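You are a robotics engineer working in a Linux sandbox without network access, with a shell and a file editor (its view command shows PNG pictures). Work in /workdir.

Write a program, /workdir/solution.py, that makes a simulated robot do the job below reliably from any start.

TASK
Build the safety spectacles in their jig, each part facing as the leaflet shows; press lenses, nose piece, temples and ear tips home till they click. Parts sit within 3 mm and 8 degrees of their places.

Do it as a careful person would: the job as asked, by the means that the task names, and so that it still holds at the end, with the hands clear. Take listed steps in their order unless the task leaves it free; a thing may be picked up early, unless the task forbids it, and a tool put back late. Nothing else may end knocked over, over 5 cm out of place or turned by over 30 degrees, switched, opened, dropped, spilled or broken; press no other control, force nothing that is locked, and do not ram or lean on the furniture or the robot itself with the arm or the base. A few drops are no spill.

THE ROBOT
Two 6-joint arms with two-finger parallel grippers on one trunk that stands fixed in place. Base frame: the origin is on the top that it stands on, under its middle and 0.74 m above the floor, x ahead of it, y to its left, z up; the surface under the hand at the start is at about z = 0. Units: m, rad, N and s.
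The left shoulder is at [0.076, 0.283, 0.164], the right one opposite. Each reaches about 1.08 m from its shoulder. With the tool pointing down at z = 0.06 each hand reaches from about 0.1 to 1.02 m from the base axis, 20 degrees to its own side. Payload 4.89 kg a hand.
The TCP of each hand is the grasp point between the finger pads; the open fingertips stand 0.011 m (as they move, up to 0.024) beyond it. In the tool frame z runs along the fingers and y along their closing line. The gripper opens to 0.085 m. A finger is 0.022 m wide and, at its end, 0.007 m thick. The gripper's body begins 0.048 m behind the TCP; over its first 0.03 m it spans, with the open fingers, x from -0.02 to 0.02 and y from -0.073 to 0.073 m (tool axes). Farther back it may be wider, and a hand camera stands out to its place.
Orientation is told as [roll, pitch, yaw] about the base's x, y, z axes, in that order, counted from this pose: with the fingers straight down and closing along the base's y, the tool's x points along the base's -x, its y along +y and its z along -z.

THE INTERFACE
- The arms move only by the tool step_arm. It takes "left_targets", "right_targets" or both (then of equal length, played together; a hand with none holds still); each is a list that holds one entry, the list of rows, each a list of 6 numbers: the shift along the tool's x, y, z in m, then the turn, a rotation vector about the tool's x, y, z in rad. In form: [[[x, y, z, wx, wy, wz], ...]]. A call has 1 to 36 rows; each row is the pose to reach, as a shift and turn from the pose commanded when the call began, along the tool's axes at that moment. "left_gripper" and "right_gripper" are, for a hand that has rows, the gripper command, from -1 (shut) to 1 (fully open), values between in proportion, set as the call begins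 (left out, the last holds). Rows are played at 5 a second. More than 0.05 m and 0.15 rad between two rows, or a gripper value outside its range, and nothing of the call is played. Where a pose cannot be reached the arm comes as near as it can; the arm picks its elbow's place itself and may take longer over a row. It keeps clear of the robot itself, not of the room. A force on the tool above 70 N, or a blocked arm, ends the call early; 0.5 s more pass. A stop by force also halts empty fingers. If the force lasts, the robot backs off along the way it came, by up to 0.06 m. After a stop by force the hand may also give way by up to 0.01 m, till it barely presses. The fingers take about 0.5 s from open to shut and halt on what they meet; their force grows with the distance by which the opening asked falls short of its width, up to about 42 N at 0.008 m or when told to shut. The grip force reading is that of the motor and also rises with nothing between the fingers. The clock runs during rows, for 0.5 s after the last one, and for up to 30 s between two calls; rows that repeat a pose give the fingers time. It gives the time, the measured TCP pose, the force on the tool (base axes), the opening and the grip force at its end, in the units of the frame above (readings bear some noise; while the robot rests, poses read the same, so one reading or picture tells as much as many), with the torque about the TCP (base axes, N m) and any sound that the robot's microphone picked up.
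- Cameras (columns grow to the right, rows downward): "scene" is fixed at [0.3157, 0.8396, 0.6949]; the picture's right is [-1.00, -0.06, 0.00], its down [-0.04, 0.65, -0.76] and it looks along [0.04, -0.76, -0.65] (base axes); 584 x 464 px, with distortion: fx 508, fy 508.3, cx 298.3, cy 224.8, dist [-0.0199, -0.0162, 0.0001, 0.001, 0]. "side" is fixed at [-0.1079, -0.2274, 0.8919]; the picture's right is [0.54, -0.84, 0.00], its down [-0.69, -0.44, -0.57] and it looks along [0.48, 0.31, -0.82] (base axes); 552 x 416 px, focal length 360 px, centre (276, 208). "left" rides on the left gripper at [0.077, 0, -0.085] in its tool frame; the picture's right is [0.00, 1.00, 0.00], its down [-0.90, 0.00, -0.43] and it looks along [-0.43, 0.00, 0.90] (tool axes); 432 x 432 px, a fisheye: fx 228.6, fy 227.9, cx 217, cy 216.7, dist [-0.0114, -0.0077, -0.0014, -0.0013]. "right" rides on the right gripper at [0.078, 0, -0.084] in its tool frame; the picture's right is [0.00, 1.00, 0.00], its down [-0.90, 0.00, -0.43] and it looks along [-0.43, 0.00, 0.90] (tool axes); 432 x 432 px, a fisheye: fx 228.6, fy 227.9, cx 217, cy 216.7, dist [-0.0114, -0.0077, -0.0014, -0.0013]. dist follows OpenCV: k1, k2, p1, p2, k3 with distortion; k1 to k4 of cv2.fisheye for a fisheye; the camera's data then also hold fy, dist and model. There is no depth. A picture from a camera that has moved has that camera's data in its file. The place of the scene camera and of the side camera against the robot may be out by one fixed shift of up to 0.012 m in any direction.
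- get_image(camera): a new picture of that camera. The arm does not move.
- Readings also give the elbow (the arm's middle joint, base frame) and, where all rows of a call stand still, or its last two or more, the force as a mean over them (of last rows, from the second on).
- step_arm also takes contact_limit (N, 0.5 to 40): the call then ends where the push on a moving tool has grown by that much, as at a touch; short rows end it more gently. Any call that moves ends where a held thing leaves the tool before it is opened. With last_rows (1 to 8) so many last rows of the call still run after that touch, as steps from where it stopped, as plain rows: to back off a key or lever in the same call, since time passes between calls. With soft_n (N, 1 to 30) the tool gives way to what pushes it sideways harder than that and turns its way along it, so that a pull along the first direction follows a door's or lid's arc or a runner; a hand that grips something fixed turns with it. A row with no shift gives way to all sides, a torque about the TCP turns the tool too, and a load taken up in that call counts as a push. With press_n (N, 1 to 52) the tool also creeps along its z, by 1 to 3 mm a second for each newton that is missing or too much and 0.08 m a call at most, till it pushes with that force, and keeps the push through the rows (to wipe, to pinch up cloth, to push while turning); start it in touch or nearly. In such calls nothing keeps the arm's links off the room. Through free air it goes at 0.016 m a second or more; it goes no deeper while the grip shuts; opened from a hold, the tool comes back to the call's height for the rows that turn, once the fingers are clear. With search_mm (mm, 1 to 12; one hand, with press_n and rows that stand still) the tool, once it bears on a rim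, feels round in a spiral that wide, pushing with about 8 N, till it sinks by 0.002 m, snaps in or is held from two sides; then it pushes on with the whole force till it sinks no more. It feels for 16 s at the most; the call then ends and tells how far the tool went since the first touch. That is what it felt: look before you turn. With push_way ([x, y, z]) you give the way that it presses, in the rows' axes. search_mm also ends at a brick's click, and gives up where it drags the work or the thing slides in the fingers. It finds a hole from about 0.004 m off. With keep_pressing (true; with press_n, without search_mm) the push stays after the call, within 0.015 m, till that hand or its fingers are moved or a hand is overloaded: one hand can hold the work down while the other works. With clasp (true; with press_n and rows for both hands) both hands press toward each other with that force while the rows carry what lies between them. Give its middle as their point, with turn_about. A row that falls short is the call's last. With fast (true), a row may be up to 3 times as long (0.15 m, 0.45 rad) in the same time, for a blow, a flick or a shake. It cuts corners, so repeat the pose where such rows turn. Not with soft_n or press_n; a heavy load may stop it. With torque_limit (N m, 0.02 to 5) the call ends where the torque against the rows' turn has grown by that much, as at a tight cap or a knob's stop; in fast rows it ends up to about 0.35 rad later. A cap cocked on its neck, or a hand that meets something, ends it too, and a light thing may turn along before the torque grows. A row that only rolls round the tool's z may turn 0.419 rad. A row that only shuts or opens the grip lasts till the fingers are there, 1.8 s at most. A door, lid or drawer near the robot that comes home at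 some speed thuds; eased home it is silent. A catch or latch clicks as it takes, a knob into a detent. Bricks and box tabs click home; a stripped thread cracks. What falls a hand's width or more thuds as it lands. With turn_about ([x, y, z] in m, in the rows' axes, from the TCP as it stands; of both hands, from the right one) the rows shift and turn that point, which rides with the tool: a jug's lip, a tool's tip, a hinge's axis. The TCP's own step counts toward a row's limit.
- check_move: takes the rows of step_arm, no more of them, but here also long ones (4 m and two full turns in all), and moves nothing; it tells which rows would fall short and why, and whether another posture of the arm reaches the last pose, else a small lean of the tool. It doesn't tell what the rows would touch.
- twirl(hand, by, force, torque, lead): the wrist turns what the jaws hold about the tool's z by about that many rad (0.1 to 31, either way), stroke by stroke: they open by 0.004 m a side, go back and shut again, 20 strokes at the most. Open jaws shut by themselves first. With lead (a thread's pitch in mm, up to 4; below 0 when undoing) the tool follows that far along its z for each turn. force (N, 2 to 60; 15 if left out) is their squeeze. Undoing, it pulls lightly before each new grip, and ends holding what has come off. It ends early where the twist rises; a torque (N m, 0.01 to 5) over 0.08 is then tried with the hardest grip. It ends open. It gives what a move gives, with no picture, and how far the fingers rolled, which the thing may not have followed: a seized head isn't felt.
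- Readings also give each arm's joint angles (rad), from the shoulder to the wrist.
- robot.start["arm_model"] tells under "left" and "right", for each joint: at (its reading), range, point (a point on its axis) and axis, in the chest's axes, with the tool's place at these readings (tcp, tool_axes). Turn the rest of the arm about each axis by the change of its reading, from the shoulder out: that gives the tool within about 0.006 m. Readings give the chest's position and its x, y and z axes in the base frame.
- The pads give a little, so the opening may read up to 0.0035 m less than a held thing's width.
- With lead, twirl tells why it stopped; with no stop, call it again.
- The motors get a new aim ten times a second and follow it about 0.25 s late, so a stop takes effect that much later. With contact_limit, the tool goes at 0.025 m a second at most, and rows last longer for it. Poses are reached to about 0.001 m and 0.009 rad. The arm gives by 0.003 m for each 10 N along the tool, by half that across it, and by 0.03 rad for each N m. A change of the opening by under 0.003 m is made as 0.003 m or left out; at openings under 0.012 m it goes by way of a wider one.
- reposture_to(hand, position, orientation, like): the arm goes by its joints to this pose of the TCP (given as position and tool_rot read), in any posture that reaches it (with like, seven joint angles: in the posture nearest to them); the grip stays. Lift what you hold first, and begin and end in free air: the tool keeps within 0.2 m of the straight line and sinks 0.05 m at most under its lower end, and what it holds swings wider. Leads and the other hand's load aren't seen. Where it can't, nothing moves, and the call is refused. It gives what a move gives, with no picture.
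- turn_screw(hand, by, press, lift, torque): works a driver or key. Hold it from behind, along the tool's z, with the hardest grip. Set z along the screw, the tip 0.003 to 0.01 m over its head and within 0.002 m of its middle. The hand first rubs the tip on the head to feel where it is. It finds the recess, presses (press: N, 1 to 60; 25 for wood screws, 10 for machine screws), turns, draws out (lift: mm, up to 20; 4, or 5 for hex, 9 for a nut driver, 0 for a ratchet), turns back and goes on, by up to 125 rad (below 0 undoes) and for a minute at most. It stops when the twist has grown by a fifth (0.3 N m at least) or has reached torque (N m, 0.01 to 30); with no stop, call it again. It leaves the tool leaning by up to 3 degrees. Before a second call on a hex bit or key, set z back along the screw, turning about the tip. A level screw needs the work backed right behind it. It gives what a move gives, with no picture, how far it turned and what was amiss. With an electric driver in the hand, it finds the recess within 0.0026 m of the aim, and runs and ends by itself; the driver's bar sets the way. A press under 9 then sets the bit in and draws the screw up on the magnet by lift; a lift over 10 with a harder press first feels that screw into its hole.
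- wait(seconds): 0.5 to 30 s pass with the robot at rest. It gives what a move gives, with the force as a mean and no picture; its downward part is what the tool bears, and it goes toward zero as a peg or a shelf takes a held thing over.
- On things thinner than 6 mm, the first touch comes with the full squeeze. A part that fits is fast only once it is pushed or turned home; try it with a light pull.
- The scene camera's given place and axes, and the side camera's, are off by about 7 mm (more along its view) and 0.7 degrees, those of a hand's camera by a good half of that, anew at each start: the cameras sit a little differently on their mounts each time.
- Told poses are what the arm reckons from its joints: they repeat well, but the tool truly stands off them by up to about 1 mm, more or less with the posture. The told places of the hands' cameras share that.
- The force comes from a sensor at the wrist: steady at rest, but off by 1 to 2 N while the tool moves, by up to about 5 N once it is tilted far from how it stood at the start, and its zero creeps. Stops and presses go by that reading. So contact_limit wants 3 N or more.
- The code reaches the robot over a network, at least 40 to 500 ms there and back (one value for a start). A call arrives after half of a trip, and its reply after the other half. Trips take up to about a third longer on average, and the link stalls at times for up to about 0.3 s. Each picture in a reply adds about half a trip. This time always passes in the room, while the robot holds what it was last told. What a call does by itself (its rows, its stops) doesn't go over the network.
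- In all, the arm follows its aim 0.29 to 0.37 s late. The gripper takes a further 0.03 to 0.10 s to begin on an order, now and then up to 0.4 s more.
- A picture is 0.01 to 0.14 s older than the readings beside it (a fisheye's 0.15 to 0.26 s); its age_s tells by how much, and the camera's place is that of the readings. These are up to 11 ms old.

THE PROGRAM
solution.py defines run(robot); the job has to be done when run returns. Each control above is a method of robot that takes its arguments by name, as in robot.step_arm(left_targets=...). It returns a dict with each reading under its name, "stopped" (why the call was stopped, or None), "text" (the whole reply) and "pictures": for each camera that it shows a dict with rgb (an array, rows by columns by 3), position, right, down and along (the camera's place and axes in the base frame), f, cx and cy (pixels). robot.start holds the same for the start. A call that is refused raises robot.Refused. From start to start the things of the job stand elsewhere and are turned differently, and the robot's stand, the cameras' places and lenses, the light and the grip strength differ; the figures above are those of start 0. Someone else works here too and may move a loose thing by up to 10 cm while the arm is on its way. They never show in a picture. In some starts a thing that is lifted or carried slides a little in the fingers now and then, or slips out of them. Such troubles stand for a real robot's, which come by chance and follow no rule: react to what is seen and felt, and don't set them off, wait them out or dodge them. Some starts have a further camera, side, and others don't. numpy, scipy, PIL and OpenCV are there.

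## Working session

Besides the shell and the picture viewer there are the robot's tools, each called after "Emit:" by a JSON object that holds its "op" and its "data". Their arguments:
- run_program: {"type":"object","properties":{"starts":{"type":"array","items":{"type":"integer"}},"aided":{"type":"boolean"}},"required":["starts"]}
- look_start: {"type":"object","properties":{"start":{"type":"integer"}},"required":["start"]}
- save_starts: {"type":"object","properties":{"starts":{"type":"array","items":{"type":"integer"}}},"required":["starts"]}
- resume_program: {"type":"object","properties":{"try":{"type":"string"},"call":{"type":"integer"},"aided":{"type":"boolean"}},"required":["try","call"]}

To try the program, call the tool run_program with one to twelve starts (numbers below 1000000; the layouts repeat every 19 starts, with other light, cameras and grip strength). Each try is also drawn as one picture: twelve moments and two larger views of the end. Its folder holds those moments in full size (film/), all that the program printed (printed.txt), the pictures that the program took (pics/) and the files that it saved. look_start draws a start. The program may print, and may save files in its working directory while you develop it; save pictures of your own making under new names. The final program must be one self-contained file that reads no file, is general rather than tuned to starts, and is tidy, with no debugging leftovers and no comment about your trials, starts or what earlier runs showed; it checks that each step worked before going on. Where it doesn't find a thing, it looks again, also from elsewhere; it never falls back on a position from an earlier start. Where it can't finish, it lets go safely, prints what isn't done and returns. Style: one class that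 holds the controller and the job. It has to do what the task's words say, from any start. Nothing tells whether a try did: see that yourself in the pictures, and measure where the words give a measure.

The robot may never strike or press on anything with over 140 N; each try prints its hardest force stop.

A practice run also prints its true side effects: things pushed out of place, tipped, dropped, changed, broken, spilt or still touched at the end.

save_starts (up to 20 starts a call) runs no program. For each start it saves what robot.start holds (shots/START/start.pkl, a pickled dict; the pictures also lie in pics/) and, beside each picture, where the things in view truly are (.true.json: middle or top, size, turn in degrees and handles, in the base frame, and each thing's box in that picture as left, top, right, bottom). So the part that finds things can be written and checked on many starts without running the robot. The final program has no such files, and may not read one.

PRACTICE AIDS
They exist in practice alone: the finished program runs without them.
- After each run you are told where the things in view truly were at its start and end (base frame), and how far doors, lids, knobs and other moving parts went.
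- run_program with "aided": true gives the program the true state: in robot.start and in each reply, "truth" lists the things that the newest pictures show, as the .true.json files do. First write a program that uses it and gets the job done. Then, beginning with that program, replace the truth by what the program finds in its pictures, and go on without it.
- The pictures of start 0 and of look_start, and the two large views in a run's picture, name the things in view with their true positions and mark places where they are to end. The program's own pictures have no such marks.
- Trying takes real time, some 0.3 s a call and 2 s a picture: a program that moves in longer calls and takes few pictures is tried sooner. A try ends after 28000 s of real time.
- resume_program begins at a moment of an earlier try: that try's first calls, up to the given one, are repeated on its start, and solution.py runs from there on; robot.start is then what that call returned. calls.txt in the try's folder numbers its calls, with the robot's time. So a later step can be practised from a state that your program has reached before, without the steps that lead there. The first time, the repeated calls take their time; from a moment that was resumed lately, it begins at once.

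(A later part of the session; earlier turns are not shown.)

```bash
cd /workdir; ls; ls runs | tail -15; wc -l src/*.py
```

```text
dev
pics
runs
shots
solution.py
src
start0
v
023_start1
023_start2
023_start3
023_start7
023_start9
024_start0
024_start10
024_start12
024_start13
024_start2
024_start26
024_start4
024_start5
024_start6
024_start8
   15 src/00_head.py
   61 src/10_geometry.py
  104 src/15_shapes.py
  231 src/20_arm.py
  495 src/30_vision.py
  780 src/40_robot.py
 1686 total
```

```bash
cd /workdir; cat src/40_robot.py
```

```text
# ---------------------------------------------------------------- the robot and its job

class SpectacleBuilder:
    """Finds the parts with the hand cameras and builds them into the frame, one by one.

    A step that goes wrong raises RuntimeError; build then looks at the table again and repeats it.
    """

    def __init__(self, robot):
        self.robot, self.reading = robot, robot.start
        chest = np.array(robot.start["chest position"])
        self.arms = {hand: arm_build(robot.start["arm_model"][hand], chest) for hand in HANDS}
        self.aims = {hand: self.tool(hand) for hand in HANDS}
        self.openings = {hand: WIDEST for hand in HANDS}
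        self.mounts = {hand: np.eye(4) for hand in HANDS}
        self.things, self.frame, self.jig, self.held = [], None, None, None
        self.clutter = solids(np.eye(4), [block(300, 900, -900, 900, 0, 268)])
        self.refused, self.mirages = [], []
        self.snapped, self.surveys = False, 0

    # ------------------------------------------------------------ moving

    def tool(self, hand):
        axes = Rotation.from_euler("xyz", self.reading[hand + "_tool_rot"]).as_matrix()
        return pose(self.reading[hand + "_position"], axes) @ DOWN

    def rows(self, hand, poses):
        """Poses as the rows of a call, with turns that run on past half a turn."""
        rows = [untwist(inverse(self.aims[hand]) @ T) for T in poses]
        for before, row in zip(rows, rows[1:]):
            whole = 2 * np.pi * row[3:] / (norm(row[3:]) + 1e-12)
            row[3:] = min((row[3:] + count * whole for count in (0, -1, 1)), key=lambda one: norm(one - before[3:]))
        return {hand + "_targets": [[row.tolist() for row in rows]]}

    def play(self, hand, poses, **limits):
        """Plays poses as rows and tells whether they ran to their end without a stop."""
        for first in range(0, len(poses), 20):
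            some = poses[first:first + 20]
            self.reading = self.robot.step_arm(
                **self.rows(hand, some), **{hand + "_gripper": 2 * self.openings[hand] / WIDEST - 1}, **limits)
            self.snapped |= "snap" in self.reading["text"]
            short = "out of reach" in self.reading["text"] and gap(self.tool(hand), some[-1])[0] > 0.003
            self.aims[hand] = self.tool(hand) if self.reading["stopped"] or short else some[-1]
            self.check_hold()
            if self.reading["stopped"]:
                return False
            if short:
                raise RuntimeError(f"the {hand} hand cannot get there")
        return True

    def check_hold(self):
        plan = self.held
        if plan and not self.snapped and (self.reading[plan.hand + "_width"] < 0.5 * plan.width
                                          or "left the tool" in (self.reading["stopped"] or "")):
            self.forget(plan.part)
            self.held = None
            raise RuntimeError(f"the {plan.part.kind} slipped out of the fingers")

    def move(self, hand, poses):
        """Plays poses in free air and checks that the tool arrives."""
        done = self.play(hand, poses + poses[-1:] * 2)
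        distance, angle = gap(self.tool(hand), poses[-1])
        if distance > 0.003:
            self.aims[hand] = self.tool(hand)
        if not done or distance > 0.015 or angle > 3:
            raise RuntimeError(f"the {hand} hand was held up on its way")

    def line(self, hand, T, stride=0.015):
        self.move(hand, straight(self.aims[hand], T, stride))

    def rise(self, hand, height, stride=0.01):
        self.line(hand, shift(z=height) @ self.aims[hand], stride)

    def feel(self, hand, T, stride, force=4):
        """Moves straight to T and tells whether a touch ended the move before."""
        return not self.play(hand, straight(self.aims[hand], T, stride) + [T], contact_limit=force)

    def descend(self, hand, T, height):
        """Goes from where the tool reads to a height over T; the way down takes up the joints' play."""
        self.aims[hand] = self.tool(hand)
        self.play(hand, straight(self.aims[hand], shift(z=height) @ T, 0.005))

    def set_fingers(self, hand, opening):
        if opening != self.openings[hand]:
            self.openings[hand] = opening
            self.play(hand, [self.aims[hand]] * 3)

    # ------------------------------------------------------------ keeping clear

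    def boxes(self, *skipped):
        """Boxes round all that is known to stand on the table."""
        return [box for thing in self.things if not any(thing is other for other in skipped)
                for box in solids(thing.pose, BULK[thing.kind])]

    def body(self, hand, T, opening):
        return np.concatenate([link_balls(posture(self.arms[hand], T).links), carry(T, hand_balls(opening))])

    def space(self, hand, *skipped, other_at=None):
        """What a hand has to keep clear of, with the other hand at other_at or where it is."""
        other = OTHER[hand]
        table = solids(np.eye(4), [block(-100, 1200, -1200, 1200, -100, 0)])
        return SimpleNamespace(
            hand=hand, pack=packed(table + TRUNK + self.clutter + self.boxes(*skipped)),
            other=self.body(other, self.aims[other] if other_at is None else other_at, self.openings[other]))

    def room(self, space, T, balls):
        """How much nearer to anything a hand's balls at T and its arm might be; below zero if too near."""
        arm = posture(self.arms[space.hand], T)
        if arm.room < 0 or any(hand == space.hand and norm((T - bad)[:3, 3]) < 0.012 and norm(T - bad) < 0.3
                               for hand, bad in self.refused):
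            return -0.05
        hand, wrist, upper = carry(T, balls), link_balls(arm.links[5:]), link_balls(arm.links[2:5])
        moving = np.concatenate([hand[hand[:, 3] > 0.005], wrist])
        return min(clearance(hand, space.pack), clearance(np.concatenate([wrist, upper]), space.pack) - 0.003,
                   apart(moving, link_balls(arm.links[:3])) - 0.028, clearance(moving, POLE_PACK) - 0.026,
                   apart(np.concatenate([moving, upper]), space.other) - 0.03, 0.2 * (arm.room - 0.04))

    def route(self, space, end, balls):
        """Poses that lead a hand to end, clear of everything and permitted by the robot, or None."""
        arm, start = self.arms[space.hand], self.aims[space.hand]
        ends = [(T[:3, 3], self.room(space, T, balls)) for T in (start, end)]

        def needed(T):
            return min([0.012] + [room - 0.001 + max(0.12, -12 * room) * max(0, norm(T[:3, 3] - place) - 0.02)
                                  for place, room in ends])

        def through(*stops):
            way = [stops[0]]
            for stop in stops[1:]:
                if max(gap(way[-1], stop)) > 1e-4:
                    way += swing(arm, way[-1], stop)[:-1] + [stop]
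            fine = [T for before, after in zip(way, way[1:]) for T in straight(before, after, 0.02)]
            clear = all(self.room(space, T, balls) >= needed(T) for first in (2, 0, 1, 3) for T in fine[first::4])
            return way if clear else None

        def ways():
            top = max(start[2, 3], end[2, 3])
            for height in (top, top + 0.04, top + 0.09, max(top, 0.26), max(top, 0.34)):
                yield through(start, *(shift(z=height - T[2, 3]) @ T for T in (start, end)), end)
            random, trees = np.random.default_rng(len(self.refused)), ([[start]], [[end]])
            for side in (0, 1) * 100:
                branch = trees[side][-1 - int(len(trees[side]) * random.random() ** 2)]
                outward = (0.36, -0.15 * arm.side, 0.3) - branch[-1][:3, 3]
                step = [*(random.normal(0, 0.04, 3) + 0.6 * random.random() * outward),
                        *random.normal(0, 0.25, 3) * random.integers(2)]
                if leg := through(branch[-1], nudge(branch[-1], step)):
                    trees[side].append(branch + leg[1:])
                    other = min(trees[1 - side], key=lambda way: norm(way[-1] - leg[-1]) - 0.02 * len(way))
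                    if link := through(leg[-1], other[-1]):
                        yield (trees[side][-1] + link[1:] + other[-2::-1])[::1 - 2 * side]

        if ends[1][1] < -0.002:
            return None
        found = (way[1:] or [end] for way in ways() if way)
        return next((way for way in itertools.islice(found, 6) if self.permitted(space.hand, way)), None)

    def permitted(self, hand, poses):
        """Asks the robot whether it would play poses, and remembers the first that it would not."""
        poses = poses[::-1][::len(poses) // 37 + 1][::-1]
        refusal = re.search(r"row (\d+):", self.robot.check_move(**self.rows(hand, poses))["text"])
        if refusal:
            self.refused.append((hand, poses[int(refusal[1]) - 1]))
        return not refusal

    def travel(self, hand, T, required=True):
        """Takes a hand, with what it holds, to T by a clear way and tells whether there was one."""
        space, balls = self.space(hand), hand_balls(self.openings[hand])
        if self.held and self.held.hand == hand:
            points = apply(inverse(self.held.tool), skin(self.held.part.kind)[::5])
            balls = np.concatenate([hand_balls(self.held.width), np.pad(points, ((0, 0), (0, 1)))])
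            space = self.space(hand, self.held.part)
        way = self.route(space, T, balls)
        if way is None and required:
            raise RuntimeError(f"no clear way for the {hand} hand")
        if way is not None:
            self.move(hand, way)
        return way is not None

    def parking(self, hand, part=None):
        """Where a hand waits while the other one deals with a part."""
        near = part and norm((centre(part.kind, part.pose) - self.arms[hand].base)[:2]) < 0.33
        return (TUCKED if near else PARKED)[hand]

    def park(self, hand, part=None):
        T = self.parking(hand, part)
        if gap(self.aims[hand], T)[0] > 0.02 and not self.travel(hand, T, required=False):
            self.travel(OTHER[hand], PARKED[OTHER[hand]])
            self.travel(hand, T)

    # ------------------------------------------------------------ looking

    def look(self, hand):
        """A view from a hand's camera; fingers that hold a part are left to screens."""
        picture = self.robot.get_image(camera=hand)["pictures"][hand]
        balls = {side: self.body(side, self.tool(side), self.reading[side + "_width"]) for side in HANDS}
        if self.held:
            balls[self.held.hand] = balls[self.held.hand][balls[self.held.hand][:, 3] > 0.005]
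        view = make_view(picture, np.concatenate([TRUNK_BALLS, *balls.values()]))
        view.hand = hand
        self.settle([view])
        return view

    def screens(self, *skipped):
        """Boxes round all that may hide something from a camera."""
        fingers = solids(self.tool(self.held.hand), finger_blocks(self.held.width)) if self.held else []
        return self.boxes(*skipped) + TRUNK + fingers

    def settle(self, views):
        """Brings views into line with what is known of the cameras and the plates."""
        for view in views:
            seat_view(view, self.mounts[view.hand])
            shade_view(view, self.all_of("jig", "holder", "lens rest"))

    def all_of(self, *kinds, built=None):
        return [thing for thing in self.things if thing.kind in kinds and built in (None, thing.seat is not None)]

    def add(self, kind, T):
        self.things.append(SimpleNamespace(kind=kind, pose=T, seat=None, score=1.0))
        return self.things[-1]

    def forget(self, part):
        self.things = [thing for thing in self.things if thing is not part]

    def look_round(self, hand, thing, count, earlier=(), face=None, distance=0.13, slants=(12, 32, 50)):
        """Close views of a thing from well spread directions, by choice along the axis face."""
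        self.set_fingers(hand, WIDEST)
        space, balls, screens = self.space(hand), hand_balls(WIDEST), self.screens(thing)
        target, points = centre(thing.kind, thing.pose), skin(thing.kind)
        points = apply(thing.pose, points[::len(points) // 60])
        options, views = [], []
        for yaw, slant, farther in itertools.product(range(-180, 180, 30), slants, (0, 0.05, 0.11)):
            T = hand_pose(target, yaw, slant - 17)
            back = apply(turn("z", yaw) @ turn("y", -slant), (0, 0, 1.0))
            T[:3, 3] += back * (distance + farther) - T[:3, :3] @ CAMERA
            if self.room(space, T, balls) > 0.012:
                blocked = hidden(apply(T, CAMERA), points, screens).mean()
                facing = 0 if face is None else min(abs(back @ face), 0.6)
                options.append((T, back, facing - 5 * farther - 1.5 * blocked))
        seen_from = [view.camera[:3, 3] - target for view in earlier]

        def worth(option):
            T, back, merit = option
            novelty = min([1.1] + [np.arccos(np.clip(back @ way / norm(way), -1, 1)) for way in seen_from])
            rolls = [posture(self.arms[hand], one).joints[5] for one in (T, self.aims[hand])]
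            return merit + novelty - 0.05 * abs(rolls[0] - rolls[1])

        for _ in range(count + 6):
            if options and len(views) < count:
                T, back, _ = options.pop(int(np.argmax([worth(option) for option in options])))
                if self.travel(hand, T, required=False):
                    views.append(self.look(hand))
                    seen_from.append(back)
        return views

    def overview(self):
        """Views of the whole table from above by both hands, from other places each time."""
        views, aside = [], (0.0, 0.04, -0.04)[self.surveys % 3]
        self.surveys += 1
        for hand in sorted(HANDS, key=lambda hand: self.aims[hand][2, 3]):
            self.park(OTHER[hand])
            side = -self.arms[hand].side
            for x, y, yaw, lean in ((0.36, 0.36, 0, -15), (0.27, 0.1, -20, -5), (0.42, 0.1, -165, -8),
                                    (0.42, 0.3, -135, -12)):
                T = hand_pose((x + aside / 2, side * (y - aside), 0.3), side * (yaw + 400 * abs(aside)), lean)
                if self.travel(hand, T, required=False):
                    self.set_fingers(hand, WIDEST)
                    views.append(self.look(hand))
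        return views

    def calibrate(self, hand, views):
        """Finds how a camera sits on its hand, from its views of the frame."""
        views = [view for view in views if view.hand == hand]
        shape, T = SHAPES["frame"], self.frame.pose
        found = fit(shape, "blue", T, views, freedom(T, (15, 15, 0, 0, 0, 5)), (), (14, 10, 7, 5, 3, 2, 2),
                    [0.005, 0.005, 0.01, 0.01, 0.01, 0.01])
        self.note("calib", found, self.frame)
        if found.support < 0.4:
            raise RuntimeError(f"the {hand} camera does not see the frame clearly")
        self.mounts[hand] = self.mounts[hand] @ found.mount
        self.place_frame(found.pose)
        self.settle(views)
< truncated lines 284-494 >
...pick(self, plan, views):
        """Grips a part, after a last look from just above it."""
        hand, part = plan.hand, plan.part
        height = APPROACH[part.kind]
        self.travel(hand, shift(z=height) @ part.pose @ plan.tool)
        view, before = self.look(hand), part.pose
        there = fit(SHAPES[part.kind], COLOURS[part.kind], before, [view], freedom(before, (1.5, 1.5, 0.5, 1, 1, 2)),
                    self.screens(part), (4, 2))
        self.note("there", there, part)
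        if there.count > 20 and there.support < (0.15 if part.kind == "side shield" else 0.35):
            self.forget(part)
            raise RuntimeError(f"the {part.kind} has moved")
        self.refine(part, views + [view])
        target = part.pose @ plan.tool
        self.descend(hand, target, height - 0.005)
        if self.feel(hand, shift(z=0.002) @ target, 0.004) or self.feel(hand, target, 0.001):
            if self.height_over(hand, target) > 0.002:
                self.rise(hand, height)
                raise RuntimeError(f"the fingers met something by the {part.kind}")
        self.set_fingers(hand, 0.0)
        width = self.reading[hand + "_width"]
        self.note("grip", width=width, height=self.height_over(hand, target))
        if abs(width - plan.width) > min(0.003, 0.5 * plan.width):
            self.set_fingers(hand, plan.opening)
            self.rise(hand, height)
            raise RuntimeError(f"the grip on the {part.kind} missed")
        plan.tool, plan.origin = centred(part.kind, inverse(part.pose) @ self.tool(hand), plan.width), part.pose
        self.held = plan

    def let_go(self, height):
        """Opens the fingers a little and leaves straight up."""
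        plan, self.held = self.held, None
        plan.part.pose = self.tool(plan.hand) @ inverse(plan.tool)
        self.set_fingers(plan.hand, plan.width + SPARE)
        self.rise(plan.hand, height)

    def set_down(self, T):
        """Lowers the held part onto the place T and lets go of it; an upright rod goes back into its holder."""
        plan = self.held
        hand, kind, target = plan.hand, plan.part.kind, T @ plan.tool
        upright = kind not in STANDING and tilt(T) < 20
        self.travel(hand, shift(z=0.045 if upright else 0.03) @ target)
        if not (upright and any(height < 0.02 for height in self.peck(target, 0.024) if kind == "temple")):
            self.feel(hand, shift(z=0.005) @ target, 0.005)
        self.feel(hand, shift(z=-0.004) @ target, 0.001)
        self.let_go(APPROACH[kind])

    def seat_pose(self, kind, seat):
        """Where a part belongs: shields and tips follow the temple that they go on."""
        if kind in ("side shield", "ear tip"):
            temple = min(self.all_of("temple", built=True), key=lambda one: norm((one.seat - seat)[:2, 3]))
            return temple.pose @ inverse(temple.nominal) @ seat
        return self.frame.pose @ seat

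    def fit_held(self, view, spread, starts=((0, 0, 0),)):
        """Fits the held part to a view, letting it slide and swivel between the pads."""
        plan = self.held
        kind, pads = plan.part.kind, self.tool(plan.hand) @ shift(z=finger_reach(plan.width) - 0.004)
        akin = [thing for thing in self.all_of(kind) if thing is not plan.part]
        views, results = [without(view, COLOURS[kind], (), akin)], []
        for x, z, angle in starts:
            T = pads @ shift(x * MM, 0, z * MM) @ turn("y", angle) @ inverse(pads) @ plan.part.pose
            ways = freedom(T, (spread[0], 0.5, spread[0], 0.2, spread[1], 0.2), pads)
            results.append(fit(SHAPES[kind], COLOURS[kind], T, views, ways, self.screens(plan.part), (6, 4, 2, 2)))
        return max(results, key=lambda found: (2 * found.support - 1) * found.count)

    def line_up(self, seat):
        """Brings the held part over its seat and measures both; gives the tool's goal."""
        plan = self.held
        hand, part = plan.hand, plan.part
        self.travel(hand, shift(z=RIM[part.kind] + 0.028) @ self.seat_pose(part.kind, seat) @ plan.tool)
        part.pose = self.tool(hand) @ inverse(plan.tool)
        view = self.look(hand)
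        self.place_frame(self.fit_frame([view]))
        steady = self.fit_held(view, (0.15, 0.15) if part.kind == "lens" else (0.5, 0.4))
        slid = self.fit_held(view, (3, 5), itertools.product((0, -4, 4), (0, 4), (0, -7, 7)))
        self.note("held", steady, part)
        self.note("slid", slid, part)
        found = slid if slid.support > steady.support + 0.15 else steady
        if found.support > 0.4:
            plan.tool = inverse(found.pose) @ self.tool(hand)
        return self.seat_pose(part.kind, seat) @ plan.tool

    def height_over(self, hand, goal):
        return self.tool(hand)[2, 3] - goal[2, 3]

    def press(self, hand, travel):
        """Pushes down harder and harder till a click is heard, then takes the push off again by feel."""
        start, idle = self.aims[hand], self.reading[hand + "_contact_force"][2]
        touch = self.tool(hand)

        def push():
            return self.reading[hand + "_contact_force"][2] - idle

        depth = travel + 0.004
        while not self.snapped and depth < travel + 0.03 and push() < 50:
            deeper = shift(z=-depth) @ start
            if not self.play(hand, straight(self.aims[hand], deeper, 0.002) + [deeper]):
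                break
            depth += min(0.003, (55 - push()) * 0.0003)
        self.note("press", push=push(), sunk=self.height_over(hand, touch))
        for _ in range(5):
            if push() > 3:
                self.play(hand, [shift(z=0.00025 * push()) @ self.aims[hand]] * 2)
        self.aims[hand] = self.tool(hand)

    def press_on_top(self, hand, part):
        """Presses a part that lies in its seat with the shut fingers."""
        self.set_fingers(hand, 0.0)
        tool = self.aims[hand]
        top = apply(part.pose, (0, 0, skin(part.kind)[:, 2].max()))
        target = pose(top - finger_reach(0.0) * tool[:3, 2], tool[:3, :3])
        self.line(hand, shift(z=0.012) @ target, 0.008)
        self.feel(hand, shift(z=-0.004) @ target, 0.001)
        self.press(hand, CATCH[part.kind])
        self.rise(hand, 0.04)

    def peck(self, goal, rim):
        """Lowers the held part on one spot after another round goal; yields the height at which it stops."""
        hand = self.held.hand
        along = goal[:3, 1] * [1, 1, 0] / norm(goal[:2, 1])
        self.descend(hand, goal, rim + 0.015)
        self.feel(hand, shift(z=rim + 0.004) @ goal, 0.004)
        for number, (u, v) in enumerate(PECKS):
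            spot = shift(*(u * np.cross(along, (0, 0, 1)) + v * along) * MM) @ goal
            if number:
                above = shift(z=max(self.height_over(hand, goal), rim) + 0.004) @ spot
                self.play(hand, straight(self.aims[hand], shift(z=(above - self.aims[hand])[2, 3]) @ self.aims[hand],
                                         0.003) + [above] * 2)
            self.feel(hand, shift(z=rim - 0.012) @ spot, 0.001)
            self.note("peck", u=u * MM, v=v * MM, height=self.height_over(hand, goal))
            yield self.height_over(hand, goal)

    def insert(self, seat):
        """Finds the mouth of its seat with the held part, by sight and by touch, and takes it home."""
        hand, kind = self.held.hand, self.held.part.kind
        goal, highest, pushes = self.line_up(seat), 0.0, 0
        mouth = shift(*self.frame.pose[:3, 1] * 0.0026 * (kind == "side shield")) @ goal
        for height in self.peck(mouth, RIM[kind]):
            if self.snapped or height < max(INSIDE[kind], highest - 0.003) and pushes < 3:
                pushes += 1
                if self.push_in(goal):
                    return self.finish(seat)
            highest = max(highest, height)
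        self.rise(hand, 0.02, 0.003)
        raise RuntimeError(f"the {kind} does not go in")

    def push_in(self, goal):
        """Takes the held part on from the mouth of its seat, and tells whether the fingers may let go."""
        plan = self.held
        hand, kind = plan.hand, plan.part.kind
        if kind == "side shield":
            if not any(self.feel(hand, shift(z=height) @ goal, 0.005, 10) for height in (0.075, plan.short + 0.005)
                       if self.height_over(hand, goal) > height):
                self.feel(hand, shift(z=plan.short - 0.002) @ goal, 0.001, 6)
            self.note("slide", height=self.height_over(hand, goal))
            return self.height_over(hand, goal) < RIM[kind] - 0.015
        if kind != "lens":
            self.press(hand, CATCH[kind])
        return self.snapped or kind in STANDING or kind == "ear tip" and self.height_over(hand, goal) < 0.007

    def finish(self, seat):
        """Lets go of the part in its seat, presses it if it has not clicked yet, and checks that it sits there."""
        hand, part = self.held.hand, self.held.part
        self.let_go({"lens": 0.015, "temple": 0.065}.get(part.kind, 0.045))
        part.pose = self.seat_pose(part.kind, seat)
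        if part.kind in ("lens", "nose piece") and not self.snapped:
            self.press_on_top(hand, part)
        if part.kind == "side shield":
            self.examine(hand, part)
            self.note("shield", SimpleNamespace(pose=part.pose, support=part.score, count=0),
                      SimpleNamespace(kind=part.kind, pose=self.seat_pose(part.kind, seat)))
            if not self.in_mouth(part, seat, 0.0045):
                raise RuntimeError("the side shield is not down on its temple")
        elif not self.snapped:
            raise RuntimeError(f"the {part.kind} did not click")
        self.count_in(hand, part, seat)

    def in_mouth(self, part, seat, height):
        """Whether a part lies in line with its seat and at most a height over it."""
        off = inverse(self.seat_pose(part.kind, seat)) @ part.pose
        return norm(off[:2, 3]) < 0.004 and off[2, 3] < height and gap(off, np.eye(4))[1] < 15

    def count_in(self, hand, part, seat):
        """Takes a part as built in. A temple is measured, for the parts that go on it."""
        part.pose = self.seat_pose(part.kind, seat)
        part.nominal, part.seat = seat, inverse(self.frame.pose) @ part.pose
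        if part.kind == "temple":
            views = self.look_round(hand, part, 2, (), part.pose[:3, 0], 0.17)
            self.place_frame(self.fit_frame(views))
            found = fit(SHAPES["temple"], "striped", part.pose, views,
                        freedom(part.pose, (0.2, 0.2, 0.3, 0.5, 0.5, 0.5)), self.screens(part), (5, 3, 2))
            self.note("temple", found, part)
            part.pose, part.seat = found.pose, inverse(self.frame.pose) @ found.pose

    def note(self, *what, **more):
        pass

    # ------------------------------------------------------------ the job

    def choose_part(self, kind, seat):
        """The loose part for a seat: the one that leaves the shorter way for its twin."""
        seats = [self.frame.pose @ other for step, other in self.steps_left() if step == kind]
        loose = self.all_of(kind, built=False)
        if not loose:
            raise RuntimeError(f"no {kind} is to be seen")
        return min(loose, key=lambda part: norm((part.pose - seats[0])[:3, 3]) - norm((part.pose - seats[-1])[:3, 3])
                   + (part.score < 0.6) - self.in_mouth(part, seat, RIM[kind]))

    def do_step(self, kind, seat):
        """Builds one part in, by way of other places on the table if it lies awkwardly."""
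        self.snapped, self.refused = False, []
        part, looker, views = self.choose_part(kind, seat), None, []
        for _ in range(16):
            goal = self.seat_pose(kind, seat)
            hands = sorted(HANDS, key=lambda hand: norm(self.arms[hand].base - (part.pose + goal)[:3, 3] / 2)
                           - (hand == looker))
            plan = self.plan(part, goal, hands)
            hand = plan.hand if plan else hands[0]
            if hand != looker:
                self.park(OTHER[hand], part)
                looker, views = hand, self.examine(hand, part)
                if kind == "side shield" and self.in_mouth(part, seat, 0.0045):
                    return self.count_in(hand, part, seat)
            elif plan is None:
                break
            elif self.confirm(plan):
                self.note("plan", plan, part)
                waiting = plan.building and self.in_mouth(part, seat, RIM[kind] - 0.003)
                self.pick(plan, views)
                if waiting and self.push_in(goal @ plan.tool):
                    return self.finish(seat)
                self.rise(hand, 0.035, 0.006)
                if plan.building:
                    return self.insert(seat if gap(plan.end, goal)[1] < 90 else seat @ turn("z", 180))
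                self.set_down(plan.end)
                looker = None
        raise RuntimeError(f"no grip takes the {kind} to its seat")

    def put_back(self):
        """Puts a held part back where it came from or, failing that, down where it is."""
        try:
            self.set_down(self.held.origin)
        except RuntimeError:
            if self.held:
                self.feel(self.held.hand, shift(z=-0.3) @ self.aims[self.held.hand], 0.004)
                self.let_go(0.05)

    def clear_away(self):
        """Empties both hands and takes them out of the way."""
        if self.held:
            self.put_back()
        for hand in sorted(HANDS, key=lambda hand: -self.aims[hand][2, 3]):
            if gap(self.aims[hand], PARKED[hand])[0] > 0.02 and not self.travel(hand, PARKED[hand], required=False):
                self.feel(hand, shift(z=np.clip(0.25 - self.aims[hand][2, 3], 0.01, 0.1)) @ self.aims[hand], 0.005, 10)
                self.park(hand)

    def steps_left(self):
        return STEPS[len(self.all_of(*HOLDS, built=True)):]

    def build(self):
        """Does the leaflet's steps in their order, and takes stock of the table again after any trouble."""
        troubles, known, stale = 0, False, False
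        while troubles < PATIENCE and self.steps_left():
            kind, seat = self.steps_left()[0]
            try:
                if not known:
                    self.get_bearings()
                elif stale:
                    self.clear_away()
                    self.take_stock(self.overview())
                known, stale = True, False
                self.do_step(kind, seat)
            except (RuntimeError, ValueError, self.robot.Refused) as trouble:
                self.note("trouble", trouble)
                print(f"{kind}: {trouble}")
                troubles, stale = troubles + 1, True
        try:
            self.clear_away()
        except (RuntimeError, self.robot.Refused) as trouble:
            print(f"the hands are not parked: {trouble}")
        left = [kind for kind, _ in self.steps_left()]
        print("not done: " + ", ".join(left) if left else "the spectacles are built")


def run(robot):
    SpectacleBuilder(robot).build()
```

```bash
cd /workdir; sed -n 280,498p src/40_robot.py
```

```text
            raise RuntimeError(f"the {hand} camera does not see the frame clearly")
        self.mounts[hand] = self.mounts[hand] @ found.mount
        self.place_frame(found.pose)
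        self.settle(views)

    def place_frame(self, T):
        self.frame.pose, self.jig.pose = T, T @ shift(z=-JIG_HEIGHT)
        for thing in self.things:
            if thing.seat is not None:
                thing.pose = T @ thing.seat

    def get_bearings(self):
        """Finds the frame, calibrates both cameras on it and takes stock of the table."""
        self.things = []
        views = self.overview()
        self.frame, self.jig = self.add("frame", np.eye(4)), self.add("jig", np.eye(4))
        for hand in HANDS:
            own = [view for view in views if view.hand == hand]
            rough = find_frame(own)
            either = [fit(SHAPES["frame"], "blue", T, own, freedom(T, (20, 20, 10, 0, 0, 5)), (), (8, 5, 3))
                      for T in (rough, rough @ turn("z", 180))]
            self.frame.pose = in_jig(max(either, key=lambda found: found.support).pose)
            self.calibrate(hand, own)
        self.take_stock(views)
        for hand in HANDS[::-1]:
            self.park(OTHER[hand])
            views += self.look_round(hand, self.frame, 4, distance=0.125)
            self.calibrate(hand, views)
        self.take_stock(views)

    def take_stock(self, views):
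        """Finds the leaflet, the plates, the loose parts and other obstacles in views of the table."""
        earlier = self.all_of(*HOLDS, built=False)
        self.things = [self.frame, self.jig] + self.all_of(*HOLDS, built=True)
        leaflet = self.add("leaflet", find_leaflet(views))
        taken = solids(self.jig.pose, BULK["jig"][:1])
        taken += solids(leaflet.pose @ turn("x", 27), [block(-220, 220, 0, 400, 0, 1)])
        plates = []
        for _ in range(3):
            score, T = find_plate(views, taken)
            found = fit(SHAPES["holder"][:1], "solid", T, views, freedom(T, (5, 5, 0, 0, 0, 3)), self.boxes())
            plates.append((score + found.support, found.pose))
            taken += solids(T, BULK["holder"][:1])
        plates = [T for _, T in sorted(plates, key=lambda plate: -plate[0])[:2]]
        for kind, T in zip(("lens rest", "holder"), sorted(plates, key=lambda T: warmth(views, T))):
            self.add(kind, self.facing_on(T))
        self.settle(views)
        for kind in ("lens", "ear tip", "nose piece", "temple", "side shield"):
            wanted = sum(step == kind for step, _ in STEPS) - len(self.all_of(kind))
            if wanted:
                found = self.search(kind, views, (*TABLE[0], 0.002), TABLE[1], 0.004)
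                found = distinct(kind, found + [(0.45, part.pose) for part in earlier if part.kind == kind])
                found = [(score - 0.3 * sum(step == kind and norm(centre(kind, T) - place) < 0.02
                                            for step, place in self.mirages), T) for score, T in found]
                for score, T in sorted(found, key=lambda one: -one[0])[:wanted]:
                    self.add(kind, T).score = score
        self.clutter = find_clutter([without(view, "solid", self.things, ()) for view in views]) + self.backdrop()

    def backdrop(self):
        """A box over all that lies behind the leaflet, where the hands have nothing to do."""
        return solids(shift(x=self.all_of("leaflet")[0].pose[0, 3]), [block(190, 700, -900, 900, 0, 330)])

    def facing_on(self, T):
        """Of the two headings of a thing that looks alike from both ends, that nearer to the frame's."""
        return T if T[:3, 0] @ self.frame.pose[:3, 0] > 0 else T @ turn("z", 180)

    def search(self, kind, views, low, high, step, skipped=None):
        """Scored poses, best first, at which the views show a part that is not known yet."""
        colour = COLOURS[kind]
        akin = [thing for thing in self.things if thing is not skipped and COLOURS.get(thing.kind) in AKIN[colour]]
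        views = [without(view, colour, akin, self.all_of("leaflet")) for view in views]
        boxes = self.screens(skipped)
        sockets = [holder.pose @ socket for holder in self.all_of("holder") for socket in SOCKETS.get(kind, ())]
        stands = [(T @ turn("z", yaw), bonus) for T in sockets for yaw, bonus in ((0, 0.1), (180, 0.05))]

        def inside(T):
            return ((T[:2, 3] > low[:2]) & (T[:2, 3] < high[:2])).all()

        standing = [apply(T, skin(kind)[::4]) for T in sockets if inside(T)]
        likely = [lump for lump in lumps(views, colour, low, (*high[:2], TALLEST[kind]), step, boxes)
                  if np.ptp(lump, axis=0).max() < 0.05 + np.ptp(skin(kind), axis=0).max()
                  and (kind == "temple" or self.supported(kind, lump))
                  and all(norm((lump.mean(0) - arm.base)[:2]) > 0.1 for arm in self.arms.values())]
        found = [recognise(kind, lump, step, views, boxes, stands) for lump in likely[:16] + standing]
        if kind == "side shield":
            found += [find_sleeve(views, temple.pose, self.screens(skipped, temple))
                      for temple in self.all_of("temple", built=True) if inside(temple.pose)
                      and all(gap(temple.pose, other.pose)[0] > 0.01 for other in self.all_of(kind, built=True))]
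        return distinct(kind, [(score, T) for score, T in found
                               if score > 0.3 and self.supported(kind, apply(T, skin(kind)))])

    def supported(self, kind, points):
        """Whether a part's points reach down to the table or a fixture, or else hang on a temple."""
        temples = [box for temple in self.all_of("temple") for box in solids(temple.pose, BULK["temple"])]
        return points[:, 2].min() < 0.048 or kind != "temple" and within(points, temples, 0.006).any()

    def examine(self, hand, part):
        """Measures a loose part in close views, which it returns."""
        kind, middle, views = part.kind, centre(part.kind, part.pose), []
        face = part.pose[:3, 0] if kind in ("side shield", "temple", "ear tip") else None
        reach, distance = (0.075, 0.17) if kind == "temple" else (0.05, 0.13)
        for count in (3, 2):
            views += self.look_round(hand, part, count, views, face, distance)
            found = self.search(kind, views, (*(middle[:2] - reach), 0.001), middle + reach, 0.0025, part)
            found = [(score - 4 * norm(centre(kind, T) - middle), score, T) for score, T in found if score > 0.55]
            if found:
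                _, part.score, part.pose = max(found, key=lambda one: one[0])
                self.refine(part, views)
                return views
        self.forget(part)
        self.mirages.append((kind, middle))
        raise RuntimeError(f"the {kind} is not where it was seen")

    def refine(self, part, views):
        """Fits a loose part's pose closely to views; one that is all but level is taken to rest on its support."""
        kind, T = part.kind, part.pose
        middle, (angle, rest) = pose(centre(kind, T)), rest_angle(kind, T)
        if angle < 5:
            T = middle @ twist([0, 0, 0, *np.cross(T[:3, :3] @ RESTS[kind][rest][2, :3], (0, 0, 1))]) @ inverse(middle) @ T
        lean = 0.3 if angle < 5 else 4
        part.pose = fit(SHAPES[kind], COLOURS[kind], T, views, freedom(T, (2, 2, 2, lean, lean, 4), middle),
                        self.screens(part), (4, 3, 2, 2)).pose

    def fit_frame(self, views):
        """Fits the frame and its temples, which have a little play in the jig, to views."""
        T, temples = in_jig(self.frame.pose), self.all_of("temple", built=True)
        shape = SHAPES["frame"] + [apply(temple.seat, piece) for temple in temples for piece in SHAPES["temple"]]
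        lean = 0.3 if temples else 0.1
        found = fit(shape, "striped", T, views, freedom(T, (1.5, 1.5, 0.7, lean, lean, 0.7)),
                    self.screens(self.frame, self.jig, *temples), (6, 4, 2, 2))
        self.note("frame", found, self.frame)
        if found.count > 100 and found.support < 0.07:
            raise RuntimeError("the frame is not where it was")
        return found.pose

    # ------------------------------------------------------------ choosing a grip

    def passable(self, space, T, opening, height):
        """Whether a hand can come straight down to T from a height."""
        balls = hand_balls(opening)
        return all(self.room(space, shift(z=z) @ T, balls) > 0.0004
                   for z in np.linspace(0, height, int(height / 0.02) + 2))

    def choose_grip(self, part, ends, height, spaces, options, start=None):
        """The best hand and grip of the options to take a part from start and lower it from a height to an end."""
        start = part.pose if start is None else start

        def cost(option):
            grip, roll, spare, end = option
            return (grip.cost + roll / 900 - 100 * spare + gap(start, end)[1] / 900 + 15 * (end - ends[0])[2, 3]
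                    + sum(((180 - tilt(T @ grip.tool)) / 40) ** 2 for T in (start, end)))

        failures = {}
        for option in sorted(itertools.product(options, (0, 180), (2 * SPARE, SPARE), ends), key=cost):
            grip, roll, spare, end = option
            tool, short = grip.tool @ turn("z", roll), (end - ends[0])[2, 3]
            for space in spaces:
                key = space.hand, grip.group, roll, spare, id(end)
                if failures.get(key, 0) < 3:
                    if (self.passable(space, start @ tool, grip.width + spare, APPROACH[part.kind])
                            and self.passable(space, end @ tool, grip.width + SPARE, height - short)):
                        return SimpleNamespace(hand=space.hand, part=part, tool=tool, width=grip.width, end=end,
                                               short=short, opening=grip.width + spare, cost=cost(option),
                                               building=True)
                    failures[key] = failures.get(key, 0) + 1
        return None

    def table_poses(self, part, goal, rest):
        """Poses on free spots of the table in which a part could rest on its way to the goal."""
        kind, size = part.kind, np.ptp(skin(part.kind), axis=0).max()
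        around = packed(TRUNK + self.clutter + self.boxes(part))
        spots = [spot for spot in lattice((0.18, -0.34, 0.03), (0.46, 0.34, 0.03), 0.04).reshape(-1, 3)
                 if clearance(np.array([[*spot, 0.01 + size / 2]]), around) > 0.03]
        spots.sort(key=lambda spot: norm(2 * spot - goal[:3, 3] - part.pose[:3, 3]))
        for spot, yaw in itertools.product(spots[:15:3], (0, 45, -45, 90, -90, 135, -135, 180)):
            T = turn("z", heading(goal) + yaw) @ rest
            T[:3, 3] = (spot - centre(kind, T)) * [1, 1, 0]
            yield shift(z=-apply(T, skin(kind))[:, 2].min()) @ T

    def plan(self, part, goal, hands):
        """A grip that takes a part to its goal or, failing that, to a better place to take it from."""
        kind, height = part.kind, RIM[part.kind] + 0.03
        spaces = [self.space(hand, part, other_at=self.parking(OTHER[hand], part)) for hand in hands]
        pack, goal = spaces[0].pack, shift(z=CATCH[kind] * (kind == "lens")) @ goal
        builders = roomy(kind, goal, [grip for grip in grips(kind) if grip.builds], pack)
        ends = [goal] + {"lens": [goal @ turn("z", 180)], "side shield": [shift(z=0.04) @ goal]}.get(kind, [])
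        direct = self.choose_grip(part, ends, height, spaces, roomy(kind, part.pose, builders, pack))
        if direct:
            return direct
        takers = roomy(kind, part.pose, grips(kind), pack)
        for rest in RESTS[kind][kind not in STANDING:]:
            halfway = kind in STANDING and part.pose[2, 2] < -0.5 < rest[2, 2] < 0.5
            for T in self.table_poses(part, goal, rest):
                now, later = roomy(kind, T, takers, pack), roomy(kind, T, builders, pack)
                if not now or not (later or halfway):
                    break
                first = self.choose_grip(part, [T], 0.03, spaces, now)
                if first and (halfway or self.choose_grip(part, ends, height, spaces, later, T)):
                    first.building = False
                    return first
        return None

    def confirm(self, plan):
        """Whether the hand has a way, which the robot permits, to both ends of a plan."""
        self.set_fingers(plan.hand, plan.opening)
        space = self.space(plan.hand, plan.part)
        for T, opening in ((plan.part.pose @ plan.tool, plan.opening), (plan.end @ plan.tool, plan.width + SPARE)):
            if self.route(space, T, hand_balls(opening)) is None:
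                self.refused.append((plan.hand, T))
                return False
        return True

    # ------------------------------------------------------------ handling

    def pick(self, plan, views):
        """Grips a part, after a last look from just above it."""
        hand, part = plan.hand, plan.part
        height = APPROACH[part.kind]
        self.travel(hand, shift(z=height) @ part.pose @ plan.tool)
```

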